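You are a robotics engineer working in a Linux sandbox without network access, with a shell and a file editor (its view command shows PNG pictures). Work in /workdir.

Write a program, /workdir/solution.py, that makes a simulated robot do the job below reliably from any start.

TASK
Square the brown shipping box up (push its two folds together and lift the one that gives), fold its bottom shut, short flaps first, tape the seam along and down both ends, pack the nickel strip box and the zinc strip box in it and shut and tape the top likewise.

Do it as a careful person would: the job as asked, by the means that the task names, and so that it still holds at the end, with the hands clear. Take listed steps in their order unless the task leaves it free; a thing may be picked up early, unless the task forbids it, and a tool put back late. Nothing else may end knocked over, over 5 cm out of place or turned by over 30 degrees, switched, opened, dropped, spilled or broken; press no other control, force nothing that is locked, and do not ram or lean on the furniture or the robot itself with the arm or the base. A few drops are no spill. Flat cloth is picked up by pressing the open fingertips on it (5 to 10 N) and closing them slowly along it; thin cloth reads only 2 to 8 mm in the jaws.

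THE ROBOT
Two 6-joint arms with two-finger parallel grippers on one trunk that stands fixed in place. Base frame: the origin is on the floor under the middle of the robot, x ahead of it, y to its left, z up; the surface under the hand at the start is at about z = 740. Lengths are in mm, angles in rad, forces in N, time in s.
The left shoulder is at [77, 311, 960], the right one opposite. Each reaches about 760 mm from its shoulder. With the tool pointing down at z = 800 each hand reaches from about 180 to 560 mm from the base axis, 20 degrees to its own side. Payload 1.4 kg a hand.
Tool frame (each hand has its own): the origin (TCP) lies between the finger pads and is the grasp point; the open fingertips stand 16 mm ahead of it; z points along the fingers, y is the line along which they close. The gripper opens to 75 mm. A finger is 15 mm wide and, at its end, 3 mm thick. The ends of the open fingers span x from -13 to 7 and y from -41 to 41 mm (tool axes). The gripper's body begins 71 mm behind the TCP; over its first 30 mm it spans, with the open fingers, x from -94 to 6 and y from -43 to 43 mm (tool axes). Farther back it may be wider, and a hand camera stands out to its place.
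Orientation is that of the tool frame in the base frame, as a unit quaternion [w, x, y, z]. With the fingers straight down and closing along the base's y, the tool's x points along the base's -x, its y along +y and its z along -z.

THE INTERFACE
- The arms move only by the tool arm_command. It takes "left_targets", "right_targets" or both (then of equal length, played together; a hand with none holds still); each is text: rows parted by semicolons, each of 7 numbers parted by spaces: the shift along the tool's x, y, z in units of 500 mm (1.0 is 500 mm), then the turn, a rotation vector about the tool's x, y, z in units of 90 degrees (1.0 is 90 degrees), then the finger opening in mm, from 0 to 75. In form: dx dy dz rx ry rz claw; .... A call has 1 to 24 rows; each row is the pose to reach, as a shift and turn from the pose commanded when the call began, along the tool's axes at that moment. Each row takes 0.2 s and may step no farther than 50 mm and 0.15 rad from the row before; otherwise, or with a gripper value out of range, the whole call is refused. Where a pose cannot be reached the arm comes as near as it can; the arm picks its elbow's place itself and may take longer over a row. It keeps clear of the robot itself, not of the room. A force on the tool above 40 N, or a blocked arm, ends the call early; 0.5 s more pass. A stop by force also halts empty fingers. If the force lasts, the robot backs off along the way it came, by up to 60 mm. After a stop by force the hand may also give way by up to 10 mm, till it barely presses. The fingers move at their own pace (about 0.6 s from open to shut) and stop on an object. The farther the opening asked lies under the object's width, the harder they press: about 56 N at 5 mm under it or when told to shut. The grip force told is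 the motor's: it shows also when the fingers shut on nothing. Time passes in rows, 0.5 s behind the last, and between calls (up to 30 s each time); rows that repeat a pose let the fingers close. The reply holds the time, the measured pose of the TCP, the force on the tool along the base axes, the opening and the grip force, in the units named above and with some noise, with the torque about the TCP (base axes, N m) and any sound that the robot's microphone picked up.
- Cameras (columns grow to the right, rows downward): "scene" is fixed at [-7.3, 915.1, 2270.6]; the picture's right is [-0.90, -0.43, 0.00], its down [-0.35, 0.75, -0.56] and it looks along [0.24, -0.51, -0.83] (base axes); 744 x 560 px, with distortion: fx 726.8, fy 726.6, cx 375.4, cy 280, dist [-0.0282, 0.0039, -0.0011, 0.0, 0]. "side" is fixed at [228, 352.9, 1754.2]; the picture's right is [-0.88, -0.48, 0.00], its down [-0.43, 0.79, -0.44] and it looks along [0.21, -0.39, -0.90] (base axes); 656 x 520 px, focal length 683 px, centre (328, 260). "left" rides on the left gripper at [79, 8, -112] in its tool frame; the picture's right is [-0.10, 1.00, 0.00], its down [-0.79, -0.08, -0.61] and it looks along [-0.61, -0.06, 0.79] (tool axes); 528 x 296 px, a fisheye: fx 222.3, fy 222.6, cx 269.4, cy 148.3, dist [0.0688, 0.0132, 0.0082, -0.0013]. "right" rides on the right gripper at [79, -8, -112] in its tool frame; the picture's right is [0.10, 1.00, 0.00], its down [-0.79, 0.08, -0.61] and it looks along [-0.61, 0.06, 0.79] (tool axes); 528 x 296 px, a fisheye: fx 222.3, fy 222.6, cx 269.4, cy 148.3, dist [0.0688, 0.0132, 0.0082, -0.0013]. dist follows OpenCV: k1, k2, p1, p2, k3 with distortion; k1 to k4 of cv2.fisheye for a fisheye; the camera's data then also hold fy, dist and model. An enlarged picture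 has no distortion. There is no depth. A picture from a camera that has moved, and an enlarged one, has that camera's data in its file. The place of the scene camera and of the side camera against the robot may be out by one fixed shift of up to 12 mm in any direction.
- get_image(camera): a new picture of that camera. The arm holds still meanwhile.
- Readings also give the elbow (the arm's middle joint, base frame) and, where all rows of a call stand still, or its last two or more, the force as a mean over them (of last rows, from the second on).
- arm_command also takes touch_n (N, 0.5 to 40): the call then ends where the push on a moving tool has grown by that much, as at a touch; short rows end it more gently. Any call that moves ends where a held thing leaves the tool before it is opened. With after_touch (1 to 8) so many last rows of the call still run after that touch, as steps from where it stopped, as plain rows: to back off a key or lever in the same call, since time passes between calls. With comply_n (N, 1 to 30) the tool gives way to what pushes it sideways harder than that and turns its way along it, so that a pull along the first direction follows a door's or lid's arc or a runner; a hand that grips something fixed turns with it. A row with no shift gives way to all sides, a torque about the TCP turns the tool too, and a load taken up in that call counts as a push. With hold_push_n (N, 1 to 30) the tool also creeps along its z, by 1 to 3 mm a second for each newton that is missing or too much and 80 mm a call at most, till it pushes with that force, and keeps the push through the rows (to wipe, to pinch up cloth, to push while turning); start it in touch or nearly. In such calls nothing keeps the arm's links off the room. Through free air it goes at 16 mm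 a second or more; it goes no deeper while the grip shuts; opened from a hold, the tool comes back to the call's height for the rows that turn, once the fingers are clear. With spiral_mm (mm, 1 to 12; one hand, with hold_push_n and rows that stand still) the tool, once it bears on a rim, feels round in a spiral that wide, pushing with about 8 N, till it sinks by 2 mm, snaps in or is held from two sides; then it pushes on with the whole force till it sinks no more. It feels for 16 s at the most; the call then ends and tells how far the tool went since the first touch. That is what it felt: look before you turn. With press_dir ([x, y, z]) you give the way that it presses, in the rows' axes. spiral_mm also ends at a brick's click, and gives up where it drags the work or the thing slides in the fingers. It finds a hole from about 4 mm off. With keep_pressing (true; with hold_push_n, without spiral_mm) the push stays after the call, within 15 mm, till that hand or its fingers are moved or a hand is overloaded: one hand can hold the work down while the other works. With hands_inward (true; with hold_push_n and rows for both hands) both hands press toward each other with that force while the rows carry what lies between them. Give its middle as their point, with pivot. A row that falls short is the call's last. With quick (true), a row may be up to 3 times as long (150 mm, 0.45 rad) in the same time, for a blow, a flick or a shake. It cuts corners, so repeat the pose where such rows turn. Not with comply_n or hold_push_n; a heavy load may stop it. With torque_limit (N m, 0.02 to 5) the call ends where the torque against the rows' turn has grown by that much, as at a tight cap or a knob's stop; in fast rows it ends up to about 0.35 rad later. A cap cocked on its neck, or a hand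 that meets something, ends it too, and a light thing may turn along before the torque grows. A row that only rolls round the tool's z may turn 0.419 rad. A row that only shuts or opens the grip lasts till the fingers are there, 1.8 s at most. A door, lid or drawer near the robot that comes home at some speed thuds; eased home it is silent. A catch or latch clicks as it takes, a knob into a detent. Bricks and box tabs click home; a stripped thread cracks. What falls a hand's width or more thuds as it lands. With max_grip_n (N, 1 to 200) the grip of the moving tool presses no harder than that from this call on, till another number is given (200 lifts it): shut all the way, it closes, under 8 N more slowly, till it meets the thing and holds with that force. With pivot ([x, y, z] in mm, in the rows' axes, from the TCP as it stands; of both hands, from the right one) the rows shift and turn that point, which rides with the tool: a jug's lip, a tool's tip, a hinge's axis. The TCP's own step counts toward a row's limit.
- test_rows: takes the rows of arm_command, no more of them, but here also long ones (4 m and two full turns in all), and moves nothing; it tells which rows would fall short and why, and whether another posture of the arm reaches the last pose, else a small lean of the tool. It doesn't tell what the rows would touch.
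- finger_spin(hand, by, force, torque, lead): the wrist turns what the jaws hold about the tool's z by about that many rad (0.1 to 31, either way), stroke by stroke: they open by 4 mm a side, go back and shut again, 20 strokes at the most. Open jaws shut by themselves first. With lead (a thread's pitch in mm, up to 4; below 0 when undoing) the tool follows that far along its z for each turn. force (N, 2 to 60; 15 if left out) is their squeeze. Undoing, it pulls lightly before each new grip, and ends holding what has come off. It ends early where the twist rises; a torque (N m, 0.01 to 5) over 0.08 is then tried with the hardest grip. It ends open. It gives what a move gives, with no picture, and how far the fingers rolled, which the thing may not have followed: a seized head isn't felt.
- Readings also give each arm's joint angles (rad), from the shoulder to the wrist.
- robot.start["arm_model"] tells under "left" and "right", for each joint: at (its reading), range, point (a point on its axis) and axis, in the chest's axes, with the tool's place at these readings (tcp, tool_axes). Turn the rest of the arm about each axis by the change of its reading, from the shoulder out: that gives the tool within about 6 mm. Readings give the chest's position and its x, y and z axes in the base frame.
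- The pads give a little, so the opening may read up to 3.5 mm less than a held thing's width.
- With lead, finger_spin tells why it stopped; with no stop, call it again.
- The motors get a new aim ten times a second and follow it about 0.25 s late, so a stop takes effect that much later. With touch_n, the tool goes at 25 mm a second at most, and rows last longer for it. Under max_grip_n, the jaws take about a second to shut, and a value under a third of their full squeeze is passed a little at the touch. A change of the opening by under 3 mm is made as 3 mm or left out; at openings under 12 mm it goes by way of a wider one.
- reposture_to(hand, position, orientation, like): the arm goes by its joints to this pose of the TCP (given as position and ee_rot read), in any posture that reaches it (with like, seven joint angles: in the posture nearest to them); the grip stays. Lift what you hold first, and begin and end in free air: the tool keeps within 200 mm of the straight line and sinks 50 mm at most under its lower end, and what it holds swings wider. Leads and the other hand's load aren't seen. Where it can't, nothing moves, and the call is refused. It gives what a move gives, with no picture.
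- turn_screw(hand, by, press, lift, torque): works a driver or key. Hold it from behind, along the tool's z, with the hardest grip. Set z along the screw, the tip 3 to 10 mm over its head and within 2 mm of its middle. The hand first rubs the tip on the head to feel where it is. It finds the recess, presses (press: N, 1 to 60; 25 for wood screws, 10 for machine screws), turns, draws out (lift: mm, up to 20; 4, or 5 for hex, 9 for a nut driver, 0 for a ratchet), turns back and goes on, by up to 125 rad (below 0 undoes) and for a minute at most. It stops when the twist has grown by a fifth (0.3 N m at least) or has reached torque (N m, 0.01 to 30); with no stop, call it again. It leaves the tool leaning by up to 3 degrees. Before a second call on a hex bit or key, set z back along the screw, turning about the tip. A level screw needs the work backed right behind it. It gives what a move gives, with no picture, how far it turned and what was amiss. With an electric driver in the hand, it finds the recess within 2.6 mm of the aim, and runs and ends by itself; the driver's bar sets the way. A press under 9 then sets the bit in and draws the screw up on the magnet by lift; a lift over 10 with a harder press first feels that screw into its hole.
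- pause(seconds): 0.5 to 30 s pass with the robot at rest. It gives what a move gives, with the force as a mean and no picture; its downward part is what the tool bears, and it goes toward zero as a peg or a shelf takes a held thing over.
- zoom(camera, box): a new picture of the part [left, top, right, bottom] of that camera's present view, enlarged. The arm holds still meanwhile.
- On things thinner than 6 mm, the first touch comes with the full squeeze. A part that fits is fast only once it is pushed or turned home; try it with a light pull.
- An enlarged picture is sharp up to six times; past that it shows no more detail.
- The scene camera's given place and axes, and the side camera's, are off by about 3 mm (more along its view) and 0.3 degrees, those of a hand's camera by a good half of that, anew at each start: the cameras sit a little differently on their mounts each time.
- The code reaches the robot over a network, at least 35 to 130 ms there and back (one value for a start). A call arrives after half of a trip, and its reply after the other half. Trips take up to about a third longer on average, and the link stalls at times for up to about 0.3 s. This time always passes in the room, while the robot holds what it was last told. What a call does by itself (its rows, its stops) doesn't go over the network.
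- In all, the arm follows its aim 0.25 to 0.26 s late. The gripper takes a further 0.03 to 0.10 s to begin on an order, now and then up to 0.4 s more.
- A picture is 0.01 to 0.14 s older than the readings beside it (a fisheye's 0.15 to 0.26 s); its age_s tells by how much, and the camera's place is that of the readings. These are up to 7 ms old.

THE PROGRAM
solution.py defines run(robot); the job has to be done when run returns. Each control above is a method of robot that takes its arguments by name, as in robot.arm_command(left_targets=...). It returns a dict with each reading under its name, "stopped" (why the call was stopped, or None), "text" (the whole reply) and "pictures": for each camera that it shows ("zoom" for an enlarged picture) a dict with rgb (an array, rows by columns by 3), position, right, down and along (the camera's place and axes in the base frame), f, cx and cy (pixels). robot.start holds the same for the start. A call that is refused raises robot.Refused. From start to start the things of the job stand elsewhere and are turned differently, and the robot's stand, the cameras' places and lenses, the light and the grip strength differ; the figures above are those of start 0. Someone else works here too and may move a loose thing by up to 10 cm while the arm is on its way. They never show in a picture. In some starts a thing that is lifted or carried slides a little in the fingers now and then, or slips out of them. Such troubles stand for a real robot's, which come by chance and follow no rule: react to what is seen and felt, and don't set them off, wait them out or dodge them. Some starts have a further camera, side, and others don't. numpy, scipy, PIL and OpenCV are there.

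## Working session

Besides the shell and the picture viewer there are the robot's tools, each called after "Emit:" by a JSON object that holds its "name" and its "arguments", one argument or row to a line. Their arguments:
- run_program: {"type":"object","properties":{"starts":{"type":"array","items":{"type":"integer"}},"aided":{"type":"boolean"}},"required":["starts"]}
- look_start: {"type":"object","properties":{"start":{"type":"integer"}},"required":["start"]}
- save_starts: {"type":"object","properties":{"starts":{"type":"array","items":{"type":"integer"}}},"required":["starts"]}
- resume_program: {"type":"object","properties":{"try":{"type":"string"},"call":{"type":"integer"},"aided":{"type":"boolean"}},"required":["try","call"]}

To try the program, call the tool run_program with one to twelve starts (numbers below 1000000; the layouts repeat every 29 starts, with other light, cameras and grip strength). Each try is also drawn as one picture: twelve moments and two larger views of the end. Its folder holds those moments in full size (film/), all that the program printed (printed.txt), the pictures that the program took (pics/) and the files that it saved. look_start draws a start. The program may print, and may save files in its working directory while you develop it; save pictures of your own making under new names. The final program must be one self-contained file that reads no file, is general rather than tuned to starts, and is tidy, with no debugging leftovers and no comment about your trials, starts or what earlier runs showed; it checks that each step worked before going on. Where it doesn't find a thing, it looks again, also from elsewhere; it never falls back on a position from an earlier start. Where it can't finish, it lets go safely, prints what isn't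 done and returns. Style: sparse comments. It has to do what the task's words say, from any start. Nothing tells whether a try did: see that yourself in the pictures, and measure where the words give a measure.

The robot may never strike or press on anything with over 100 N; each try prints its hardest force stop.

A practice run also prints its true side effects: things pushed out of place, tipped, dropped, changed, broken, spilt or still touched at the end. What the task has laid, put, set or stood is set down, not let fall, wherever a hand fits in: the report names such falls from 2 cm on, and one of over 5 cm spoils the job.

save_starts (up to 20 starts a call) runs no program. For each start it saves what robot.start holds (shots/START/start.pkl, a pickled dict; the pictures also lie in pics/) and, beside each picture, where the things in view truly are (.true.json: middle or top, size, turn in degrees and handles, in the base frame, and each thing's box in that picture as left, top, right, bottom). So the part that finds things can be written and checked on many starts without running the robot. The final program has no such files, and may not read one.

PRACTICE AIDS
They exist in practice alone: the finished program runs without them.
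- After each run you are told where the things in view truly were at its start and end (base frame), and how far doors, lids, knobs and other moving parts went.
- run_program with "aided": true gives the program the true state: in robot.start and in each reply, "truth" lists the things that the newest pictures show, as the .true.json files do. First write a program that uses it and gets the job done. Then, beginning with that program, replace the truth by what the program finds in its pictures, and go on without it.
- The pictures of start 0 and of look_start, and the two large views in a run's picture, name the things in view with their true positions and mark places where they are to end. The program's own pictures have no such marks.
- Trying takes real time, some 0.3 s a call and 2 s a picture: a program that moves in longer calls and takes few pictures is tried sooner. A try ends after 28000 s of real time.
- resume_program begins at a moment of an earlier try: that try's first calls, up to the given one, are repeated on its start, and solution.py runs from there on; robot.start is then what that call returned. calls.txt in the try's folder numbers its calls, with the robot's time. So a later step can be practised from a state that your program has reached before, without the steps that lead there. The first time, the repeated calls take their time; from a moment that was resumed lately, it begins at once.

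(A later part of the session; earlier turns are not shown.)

```bash
cd /workdir; ls; ls dev tools; wc -l dev/*.py solution.py; cat solution.py
```

```text
ck_a.pkl
ck_a2.pkl
ck_b.pkl
ck_c.pkl
ck_d.pkl
ck_e.pkl
ck_f.pkl
ck_g.pkl
ck_h.pkl
ck_i.pkl
ck_j.pkl
ck_k.pkl
ck_l.pkl
dev
pics
runs
shots
solution.py
start0
tools
view
dev:
__pycache__
exp_stroke.py
geo.py
mot.py
mot2.py
steps.py

tools:
dry.py
fit2.py
fitarm.py
flipst.py
gunmeas.py
hand.py
kin1.py
kin2.py
kin3.py
kin4.py
kin5.py
kin6.py
lay.py
lg.sh
mont.py
ov1.py
pr.sh
prn.sh
st.py
two.sh
zs.sh
   25 dev/exp_stroke.py
   75 dev/geo.py
   89 dev/mot.py
  141 dev/mot2.py
  330 dev/steps.py
   27 solution.py
  687 total
import sys;sys.path.insert(0,'/workdir/dev')
from steps import *
def sample(h,rng,k,n,gun):
    out=[];q=h.q.copy()
    while len(out)<n:
        q=D(V(rng.uniform(-45,45)-10*k,rng.uniform(-25,50),rng.uniform(60,150),rng.uniform(-70,80),rng.uniform(15,165),rng.uniform(-110,110)))
        p,R=h.chain.fk(q);P=np.r_[p+handpts(60)@R.T,[p+R@GAT] if gun else [p]]
        if P[:,2].min()>930 and p[2]<1150 and P[:,0].max()<560 and p[0]>220 and P[:,1].min()*k>60 and P[:,1].max()*k>60 and abs(p[1])<520: out.append(q)
    o=[out.pop()]
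    while out: o.append(out.pop(int(np.argmin([np.abs(a-o[-1]).max() for a in out]))))
    return o
def run(robot):
    quiet();b=Bot2(robot);L,R=b.L,b.R;b.verbose=False;rng=np.random.default_rng(1);data=[]
    t=b.truth['zinc strip box'];P=V(*t['centre'])+4*Z;yaw=(t['yaw']+90)%180-90
    b.move(left=[W(P+120*Z,Rz(yaw)@Ry(-5)@DOWN,75),W(P)],step=12,hold=2);b.move(left=W(c=0),hold=4);b.move(left=W(P+150*Z));print(L)
    g=b.truth['red tape gun'];G=Rz(g['yaw']);P=V(*g['centre'])+G@(V(141.5,-50.5,0)+GP)
    b.move(right=[W(P-G@GRT[:,2]*90,G@GRT,75)]);b.move(right=W(P),step=8,hold=2);b.move(right=W(c=0),hold=4);b.move(right=W(P+220*Z),step=15);print(R)
    b.move(right=W(V(300,-450,1050)))
    for h,k,n,name in((L,1,60,'zinc strip box'),(R,-1,45,'red tape gun')):
        for q in sample(h,rng,k,n,k<0):
            p,Q=h.chain.fk(q)
            try: b.repost(h,p,Q,q)
            except robot.Refused as e: print('refused');continue
            b.truth.pop(name,None);b.pic(h.name)
            if name in b.truth: data.append((h.name,h.q,h.p,h.R,h.gap,h.f,b.truth[name]))
        if k>0: b.repost(L,V(280,400,1000),Ry(-10)@DOWN)
    pickle.dump(data,open('cal.pkl','wb'))
```

```bash
cd /workdir; cat dev/geo.py dev/mot.py dev/mot2.py
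```

```text
import numpy as np, cv2, json, pickle
from scipy.spatial.transform import Rotation as Rot
def unit(v):
    v=np.asarray(v,float); return v/np.linalg.norm(v)
def rot(axis,a): return Rot.from_rotvec(unit(axis)*a).as_matrix()
def q2R(q): return Rot.from_quat([q[1],q[2],q[3],q[0]]).as_matrix()
def R2q(R):
    x,y,z,w=Rot.from_matrix(R).as_quat(); return [w,x,y,z]
def rv(R): return Rot.from_matrix(R).as_rotvec()
def camR(c): return np.array([c['right'],c['down'],c['along']],float)
def project(c,P):
    P=np.atleast_2d(np.asarray(P,float))
    X=(P-np.asarray(c['position']))@camR(c).T
    f=c['f'];fy=c.get('fy',f)
    if c.get('model')=='fisheye':
        r=np.hypot(X[:,0],X[:,1])+1e-9; th=np.arctan2(r,X[:,2]);k=c['dist']
        d=th*(1+k[0]*th**2+k[1]*th**4+k[2]*th**6+k[3]*th**8)
        x=X[:,0]/r*d;y=X[:,1]/r*d
    else:
        x=X[:,0]/X[:,2];y=X[:,1]/X[:,2]
        if c.get('dist') is not None:
            k1,k2,p1,p2,k3=c['dist'];r2=x*x+y*y;s=1+k1*r2+k2*r2**2+k3*r2**3
            x,y=x*s+2*p1*x*y+p2*(r2+2*x*x),y*s+p1*(r2+2*y*y)+2*p2*x*y
    return np.c_[x*f+c['cx'],y*fy+c['cy']]
def rays(c,uv):
    uv=np.atleast_2d(np.asarray(uv,float));f=c['f'];fy=c.get('fy',f)
    x=(uv[:,0]-c['cx'])/f;y=(uv[:,1]-c['cy'])/fy
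    if c.get('model')=='fisheye':
        d=np.hypot(x,y)+1e-9;k=c['dist'];th=d.copy()
        for _ in range(12):
            th-=(th*(1+k[0]*th**2+k[1]*th**4+k[2]*th**6+k[3]*th**8)-d)/(1+3*k[0]*th**2+5*k[1]*th**4+7*k[2]*th**6+9*k[3]*th**8)
        D=np.c_[x/d*np.sin(th),y/d*np.sin(th),np.cos(th)]
    else:
        if c.get('dist') is not None:
            u=cv2.undistortPoints(np.c_[x,y].reshape(-1,1,2),np.eye(3),np.array(c['dist'],float)).reshape(-1,2);x,y=u.T
        D=np.c_[x,y,np.ones_like(x)];D/=np.linalg.norm(D,axis=1,keepdims=True)
    return D@camR(c)
def onz(c,uv,z):
    D=rays(c,uv);p=np.asarray(c['position'],float)
    return p+D*((z-p[2])/D[:,2])[:,None]
def load(path):
    c=json.load(open(path.replace('.png','.json')));c['rgb']=cv2.imread(path)[:,:,::-1].copy();return c
def topview(c,z,x0=50,x1=950,y0=-750,y1=450,s=1.0):
    xs=np.arange(x1,x0,-s);ys=np.arange(y1,y0,-s)
    X,Y=np.meshgrid(xs,ys,indexing='ij')
    uv=project(c,np.c_[X.ravel(),Y.ravel(),np.full(X.size,z)]).astype(np.float32)
    return cv2.remap(c['rgb'],uv[:,0].reshape(X.shape),uv[:,1].reshape(X.shape),cv2.INTER_LINEAR)
class Chain:
    def __init__(s,m):
        k=[0,1,3,4,5,6]
        s.at=np.array(m['at'])[k];s.ax=np.array([unit(m['axis'][i]) for i in k]);s.pt=np.array(m['point'])[k]+[0,0,960]
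        s.lo,s.hi=np.array(m['range'])[k].T
        s.p=np.array(m['tcp'])+[0,0,960];U,_,V=np.linalg.svd(np.array(m['tool_axes']).T);s.R=U@V
    def fk(s,q,full=False):
        R=np.eye(3);t=np.zeros(3);A=[];P=[]
        for i in range(6):
            A.append(R@s.ax[i]);P.append(R@s.pt[i]+t)
            Ri=cv2.Rodrigues(s.ax[i]*(q[i]-s.at[i]))[0]
            t=R@(s.pt[i]-Ri@s.pt[i])+t;R=R@Ri
        p=R@s.p+t;R=R@s.R
        return (p,R,np.array(A),np.array(P)) if full else (p,R)
    def ik(s,p,R,q0,it=80):
        def err(q):
            pp,RR,A,P=s.fk(q,True)
            return np.r_[(p-pp)/200,rv(R@RR.T)],np.r_[np.cross(A,pp-P).T/200,A.T]
        lo=s.lo.copy();lo[2]=.2
        q=np.clip(np.array(q0,float),lo,s.hi);e,J=err(q);lam=1e-3
        for _ in range(it):
            if np.abs(e).max()<1e-4 or lam>30:break
            g=J.T@e;Jf=J*~(((q<=lo)&(g<0))|((q>=s.hi)&(g>0)))
            d=np.linalg.solve(Jf.T@Jf+lam*np.eye(6),Jf.T@e)
            q1=np.clip(q+d*min(1,.4/(np.abs(d).max()+1e-12)),lo,s.hi);e1,J1=err(q1)
            if e1@e1<e@e*.9999: q,e,J,lam=q1,e1,J1,max(lam/3,1e-4)
            else: lam*=8
        return q,np.linalg.norm(e[:3])*200,np.linalg.norm(e[3:])
from geo import *
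import time
np.set_printoptions(precision=2,suppress=True,linewidth=170)
X,Y,Z=np.eye(3)
DOWN=np.diag([-1.,1,-1])
D=np.radians
def V(*a): return np.array(a,float)
def Rz(d): return rot(Z,D(d))
def Rx(d): return rot(X,D(d))
def Ry(d): return rot(Y,D(d))
MODEL=pickle.load(open('/workdir/shots/0/start.pkl','rb'))['arm_model']
def ii(v): return '('+','.join('%.0f'%a for a in v)+')'
class Hand:
    def __init__(s,name,r):
        s.name=name;s.chain=Chain(MODEL[name]);s.read(r);s.sync();s.claw=float(np.clip(round(s.gap),0,75))
        if r[name+'_grasp_force']>5: s.claw=0.
    def read(s,r):
        n=s.name;s.p=V(*r[n+'_position']);s.R=q2R(r[n+'_ee_rot']);s.q=V(*r[n+'_joint angles'])[[0,1,3,4,5,6]]
        s.f=V(*r.get(n+'_mean force',r[n+'_force']));s.tq=V(*r[n+'_torque']);s.gap=r[n+'_finger_gap'];s.grip=r[n+'_grasp_force']
    def sync(s): s.cp=s.p.copy();s.cR=s.R.copy()
    def __str__(s):
        return f"{s.name[0]} p{ii(s.p)} dp{ii(s.p-s.cp)} dR{ii(np.degrees(rv(s.R@s.cR.T)))} f{ii(s.f)} gap{s.gap:.0f} q{ii(np.degrees(s.q))}"
class Bot:
    def __init__(s,robot):
        s.robot=robot;s.r=robot.start;s.L=Hand('left',s.r);s.R=Hand('right',s.r);s.truth={};s.n=0;s.take(s.r);s.cams=dict(s.r.get('pictures',{}));s.verbose=True
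    def take(s,r):
        if 'left_position' in r: s.r=r;s.L.read(r);s.R.read(r)
        for t in r.get('truth',[]): s.truth[t['name'].replace('brown shipping ','')]=t
        return r
    def call(s,name,**k):
        s.n+=1;return s.take(getattr(s.robot,name)(**k))
    def pic(s,cam):
        s.cams[cam]=s.call('get_image',camera=cam)['pictures'][cam];return s.cams[cam]
    def zoom(s,cam,box): return s.call('zoom',camera=cam,box=[float(b) for b in box])['pictures']['zoom']
    def zoomat(s,cam,P,size):
        c=s.cams[cam];u=project(c,P)[0];h=size/2*c['f']/np.linalg.norm(P-c['position'])
        H,W=c['rgb'].shape[:2];h=min(h,H/2);w=min(h*W/H,W/2);u=np.clip(u,[w,h],[W-w,H-h])
        return s.zoom(cam,[max(0,u[0]-w),max(0,u[1]-h),min(W,u[0]+w),min(H,u[1]+h)])
    def repost(s,h,p,R,q=None):
        k={} if q is None else {'like':[float(v) for v in np.insert(q,2,0)]}
        r=s.call('reposture_to',hand=h.name,position=[float(v) for v in p],orientation=[float(v) for v in R2q(R)],**k)
        h.cp=V(*p);h.cR=R.copy()
        if s.verbose: print(s.n,'repost',r['stopped'],h)
    def move(s,left=None,right=None,step=40,turn=0.12,hold=0,tag='',**k):
        paths={h:(w if isinstance(w,list) else [w]) for h,w in((s.L,left),(s.R,right)) if w is not None}
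        m=max(len(w) for w in paths.values());rows={h:[] for h in paths};cur={h:(h.cp,h.cR,h.claw) for h in paths}
        for i in range(m):
            nx={};n=1
            for h,w in paths.items():
                t=tuple(w[min(i,len(w)-1)])+(None,None);t=[cur[h][j] if t[j] is None else t[j] for j in range(3)];t[0]=V(*t[0]);nx[h]=t
                n=max(n,int(np.ceil(np.linalg.norm(t[0]-cur[h][0])/step-1e-6)),int(np.ceil(np.linalg.norm(rv(t[1]@cur[h][1].T))/turn-1e-6)))
            for h in paths:
                a,b=cur[h],nx[h];w=rv(b[1]@a[1].T)
                for j in range(1,n+1): rows[h].append((a[0]+(b[0]-a[0])*j/n,Rot.from_rotvec(w*j/n).as_matrix()@a[1],b[2]))
            cur=nx
        for h in rows:
            q=h.q
            for p,R,c in rows[h]:
                q,e,a=h.chain.ik(p,R,q)
                if e>2 or a>.02: print('   UNREACHABLE',h.name,p,'%.0f %.2f'%(e,a),q);break
            rows[h]+=[rows[h][-1]]*hold
        N=len(next(iter(rows.values())));per=int(np.ceil(N/np.ceil(N/24)))
        for i in range(0,N,per):
            a={}
            for h in rows:
                a[h.name+'_targets']='; '.join(' '.join('%.5f'%v for v in np.r_[h.cR.T@(p-h.cp)/500,rv(h.cR.T@R)/(np.pi/2),c]) for p,R,c in rows[h][i:i+per])
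            t0=time.time();r=s.call('arm_command',**a,**k)
            for h in rows: h.cp,h.cR,h.claw=rows[h][i:i+per][-1]
            if s.verbose:
                ex={a:b for a,b in r.items() if not a.startswith(('left','right','chest')) and a not in('text','truth','pictures','stopped','t')}
                print(s.n,tag,*[str(h) for h in rows],(r['stopped'] or '')[:80],str(ex)[:150] if ex else '')
            if r['stopped']:
                for h in rows: h.sync()
                return r
        return r
    def show(s,*names):
        for k,t in s.truth.items():
            if not names or any(n in k for n in names): print('   T',k,{a:b for a,b in t.items() if a in('centre','yaw','tilt','now','handles','foot_top_z')})
    def angles(s):
        g=lambda n:s.truth.get('box '+n,{}).get('now',np.nan)
        t=s.truth['box']
        print('   A wall %.0f/%.0f'%(g('left wall'),g('right wall')),*[e[0].upper()+' '+' '.join('%s%.0f'%(k[0],g(k+' '+e+' flap')) for k in('left','right','front','back')) for e in('bottom','top')],t['centre'],t['yaw'],t['tilt'])
def tip(p,R,c=None): return (V(*p)-16*R[:,2],R,c)
def aim(z,xhint):
    z=unit(z);x=unit(np.asarray(xhint,float)-z*np.dot(xhint,z));return np.c_[x,np.cross(z,x),z]
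import builtins,os
def quiet():
    if not os.environ.get('DRY'): sys.stdout=open('log.txt','w',buffering=1)
import sys
from mot import *
DRY=bool(os.environ.get('DRY'))
KP=V(80,80,80,10,10,10)
FRIC=D(V(.35,1.2,1.2,1.0,.9,.9))
def handpts(c):
    g=c/2;P=[]
    for sg in(-1,1):
        P+=[(x,sg*(g+w),z) for x,z,w in((6,15,3),(-8,15,3),(6,-32,19),(-55,-32,19),(-95,-52,20),(6,-60,25))]
        P+=[(x,sg*max(43,g+25),z) for x in(-95,-45,6) for z in(-60,-90)]
        P+=[(x,sg*22,z) for x in(65,100) for z in(-100,-138)]
    P+=[(-44+40*np.cos(a),40*np.sin(a),z) for a in np.arange(8)*np.pi/4 for z in(-120,-160,-205)]
    return np.array(P,float)
def clearance(p,R,c):
    P=p+handpts(c)@R.T
    return np.max(np.c_[P[:,0]-160,P[:,2]-897,835-P[:,2],abs(P[:,1])-420],1).min(),P[np.r_[2:16,18:len(P)],2].min()-740
WARN={}
def warn(k,v,*a):
    n,w,t=WARN.get(k,(0,-1e9,''));WARN[k]=(n+1,)+((v,a) if v>w else (w,t))
def flush(n):
    for k,(m,v,a) in WARN.items(): print('  !',n,k,'x%d %.0f'%(m,v),*a)
    WARN.clear()
class Arm:
    def __init__(s,name,r):
        s.name=name;s.chain=Chain(MODEL[name]);s.read(r);s.claw=75. if s.gap>70 else float(s.gap)
        if s.grip>5: s.claw=0.
        s.mass=0;s.com=V(0,0,0);s.sync()
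    read=Hand.read
    def sync(s):
        s.cp,s.cR=s.p.copy(),s.R.copy();s.gp,s.gR=s.p.copy(),s.R.copy();s.qd=s.q.copy();s.lead=np.zeros(6);s.F=np.zeros(3);s.at=V(0,0,16)
    def command(s,p,R,F,at):
        q,e,a=s.chain.ik(p,R,s.qd)
        if e>2 or a>.02: warn('UNREACHABLE '+s.name,e,ii(p),'%.2f'%a,ii(np.degrees(q)))
        cl=clearance(p,R,s.claw)
        if cl[0]<8 or cl[1]<3: warn('CLEARANCE '+s.name,-min(cl),ii(p),ii(cl))
        s.lead=np.clip(s.lead+(q-s.qd)/.004,-1,1);s.qd=q
        _,_,A,P=s.chain.fk(q,True)
        tau=np.cross(A,p+R@at-P)@F/1000+np.cross(A,p+R@s.com-P)@(Z*9.81*s.mass)/1000
        qc=q+s.lead*FRIC+tau/KP
        ov=np.degrees(np.maximum(s.chain.lo-qc,qc-s.chain.hi).max())
        if ov>0: warn('CLIPPED '+s.name,ov,ii(p),ii(np.degrees(qc)))
        return s.chain.fk(np.clip(qc,s.chain.lo+.005,s.chain.hi-.005))
    def __str__(s):
        return f"{s.name[0]} p{ii(s.p)} e{ii(s.p-s.gp)} eR{ii(np.degrees(rv(s.R@s.gR.T)))} f{ii(s.f)} gap{s.gap:.0f} q{ii(np.degrees(s.q))}"
def W(p=None,R=None,c=None,F=None,at=None): return dict(p=p,R=R,c=c,F=F,at=at)
def T(p,R,c=None,F=None,at=(0,0,16)): return W(V(*p)-R@V(*at),R,c,F,at)
class Bot2(Bot):
    def __init__(s,robot):
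        s.robot=robot;s.r=robot.start;s.L=Arm('left',s.r);s.R=Arm('right',s.r);s.truth={};s.n=0;s.take(s.r);s.verbose=True;s.cams=dict(s.r.get('pictures',{}))
    def repost(s,h,p,R,q=None):
        k={} if q is None else {'like':[float(v) for v in np.insert(q,2,0)]}
        r=s.call('reposture_to',hand=h.name,position=[float(v) for v in p],orientation=[float(v) for v in R2q(R)],**k)
        h.sync();h.cp=V(*p);h.cR=R.copy();h.gp=V(*p);h.gR=R.copy();h.qd=h.chain.ik(h.gp,R,h.q)[0]
        print(s.n,'repost',r['stopped'] or '',h)
    def move(s,left=None,right=None,step=35,turn=0.1,hold=1,tag='',**k):
        paths={h:(w if isinstance(w,list) else [w]) for h,w in((s.L,left),(s.R,right)) if w is not None}
        m=max(len(w) for w in paths.values());rows={h:[] for h in paths}
        for i in range(m):
            nx={};n=1
            for h,w in paths.items():
                t=w[min(i,len(w)-1)]
                g=lambda k,d:d if t[k] is None else np.array(t[k],float)
                nx[h]=(g('p',h.gp),g('R',h.gR),float(g('c',h.claw)),g('F',h.F),g('at',h.at))
                n=max(n,*np.ceil([np.linalg.norm(nx[h][0]-h.gp)/step-1e-6,np.linalg.norm(rv(nx[h][1]@h.gR.T))/turn-1e-6,np.linalg.norm(nx[h][3]-h.F)/2.5-1e-6]).astype(int))
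            for h in paths:
                p,R,c,F,at=nx[h];w=rv(R@h.gR.T);a0=h.gp+h.gR@at;a1=p+R@at
                for j in range(1,n+1):
                    u=j/n;Ru=Rot.from_rotvec(w*u).as_matrix()@h.gR
                    rows[h].append(h.command(a0+(a1-a0)*u-Ru@at,Ru,h.F+(F-h.F)*u,at)+(c,))
                h.gp,h.gR,h.claw,h.F,h.at=nx[h]
        flush(s.n+1)
        out={h:[] for h in rows};last={h:(h.cp,h.cR) for h in rows}
        for i in range(len(next(iter(rows.values())))):
            n=max(int(np.ceil(max(np.linalg.norm(rows[h][i][0]-last[h][0])/48,np.linalg.norm(rv(rows[h][i][1]@last[h][1].T))/.145,1e-6))) for h in rows)
            for h in rows:
                p,R,c=rows[h][i];p0,R0=last[h];w=rv(R@R0.T)
                out[h]+=[(p0+(p-p0)*j/n,Rot.from_rotvec(w*j/n).as_matrix()@R0,c) for j in range(1,n+1)];last[h]=(p,R)
        rows={h:v+[v[-1]]*hold for h,v in out.items()}
        N=len(next(iter(rows.values())));per=int(np.ceil(N/np.ceil(N/24)))
        for i in range(0,N,per):
            a={}
            for h in rows:
                a[h.name+'_targets']='; '.join(' '.join('%.5f'%v for v in np.r_[h.cR.T@(p-h.cp)/500,rv(h.cR.T@R)/(np.pi/2),c]) for p,R,c in rows[h][i:i+per])
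            r=s.call('arm_command',**a,**k)
            for h in rows: h.cp,h.cR,_=rows[h][i:i+per][-1]
            ex={a:b for a,b in r.items() if not a.startswith(('left','right','chest','stop')) or 'reach' in a}
            ex={a:b for a,b in ex.items() if a not in('text','truth','pictures','t')}
            if s.verbose and (i+per>=N or ex or r['stopped']): print(s.n,tag,*[str(h) for h in rows],(r['stopped'] or ''),str(ex)[:250] if ex else '')
            if r['stopped']:
                for h in rows: h.sync()
                return r
        return r
def ticket():
    i=0
    while True:
        try: os.mkdir('/tmp/ticket/%d'%i);return i
        except FileExistsError: i+=1
def save(b,name):
    if DRY: return
    d={k:v for k,v in b.__dict__.items() if k!='robot'};pickle.dump(d,open('/workdir/ck_%s.pkl'%name,'wb'));print('CHECKPOINT',name,b.n)
def restore(robot,name):
    b=Bot2.__new__(Bot2);b.__dict__=pickle.load(open('/workdir/ck_%s.pkl'%name,'rb'));b.robot=robot
    if DRY: robot.attach(b)
    b.take(robot.start);return b
def tipof(h,at=(0,0,16)): return h.p+h.R@V(*at)
def gunR(psi,al):
    t=V(np.cos(D(psi)),np.sin(D(psi)),0);a=D(al)
    x=-(t*np.cos(a)+Z*np.sin(a));y=-t*np.sin(a)+Z*np.cos(a)
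    return np.c_[x,y,np.cross(x,y)]
def jmove(b,h,p,R,q0,n=None,c=None):
    q,e,a=h.chain.ik(p,R,q0);q1=h.qd.copy()
    if e>1: print('   jmove unreachable',e,a)
    n=n or int(np.ceil(np.abs(q-q1).max()/.08))
    return b.move(**{h.name:[W(*h.chain.fk(q1+(q-q1)*k/n),c) for k in range(1,n+1)]},step=45,turn=.14,hold=2)
def snap(b):
    if DRY: return
    d={k:v for k,v in b.__dict__.items() if k not in('robot','cams','r')};d['r']={k:v for k,v in b.r.items() if k not in('pictures','truth','arm_model','text')}
    d['cams']={k:{a:(np.broadcast_to(np.uint8(0),(1,1,3)) if a=='rgb' else w) for a,w in c.items()} for k,c in b.cams.items()}
    with open('states.pkl','ab') as f: pickle.dump(d,f)
def _wrap(f):
    def g(s,*a,**k):
        r=f(s,*a,**k);snap(s);return r
    return g
for _n in('move','pic','zoom','repost'): setattr(Bot2,_n,_wrap(getattr(Bot2,_n)))
def at_call(robot,run,n):
    import glob
    f=open(glob.glob('/workdir/runs/%03d_*/states.pkl'%run)[0],'rb');d=None
    while True:
        try: e=pickle.load(f)
        except EOFError: break
        if e['n']<=n: d=e
    b=Bot2.__new__(Bot2);b.__dict__=d;b.robot=robot;b.n=n;b.verbose=True
    if DRY: robot.attach(b)
    b.take(robot.start);return b
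def trueroller(b):
    from scipy.optimize import least_squares
    g=b.truth['red tape gun'];C=V(*g['centre']);H=V(*g['handles'][0])-C;G0=b.R.R@(Ry(-35)@DOWN).T
    def res(w):
        G=Rot.from_rotvec(w).as_matrix()@G0;y=D(g['yaw'])
        return np.r_[G@V(-94,-17,0)-H,100*(G[2,2]-np.cos(D(g['tilt']))),100*(G[1,0]*np.cos(y)-G[0,0]*np.sin(y)),2*w]
    w=least_squares(res,np.zeros(3)).x;G=Rot.from_rotvec(w).as_matrix()@G0
    return C+G@V(141.5,-50.5,2),G
```

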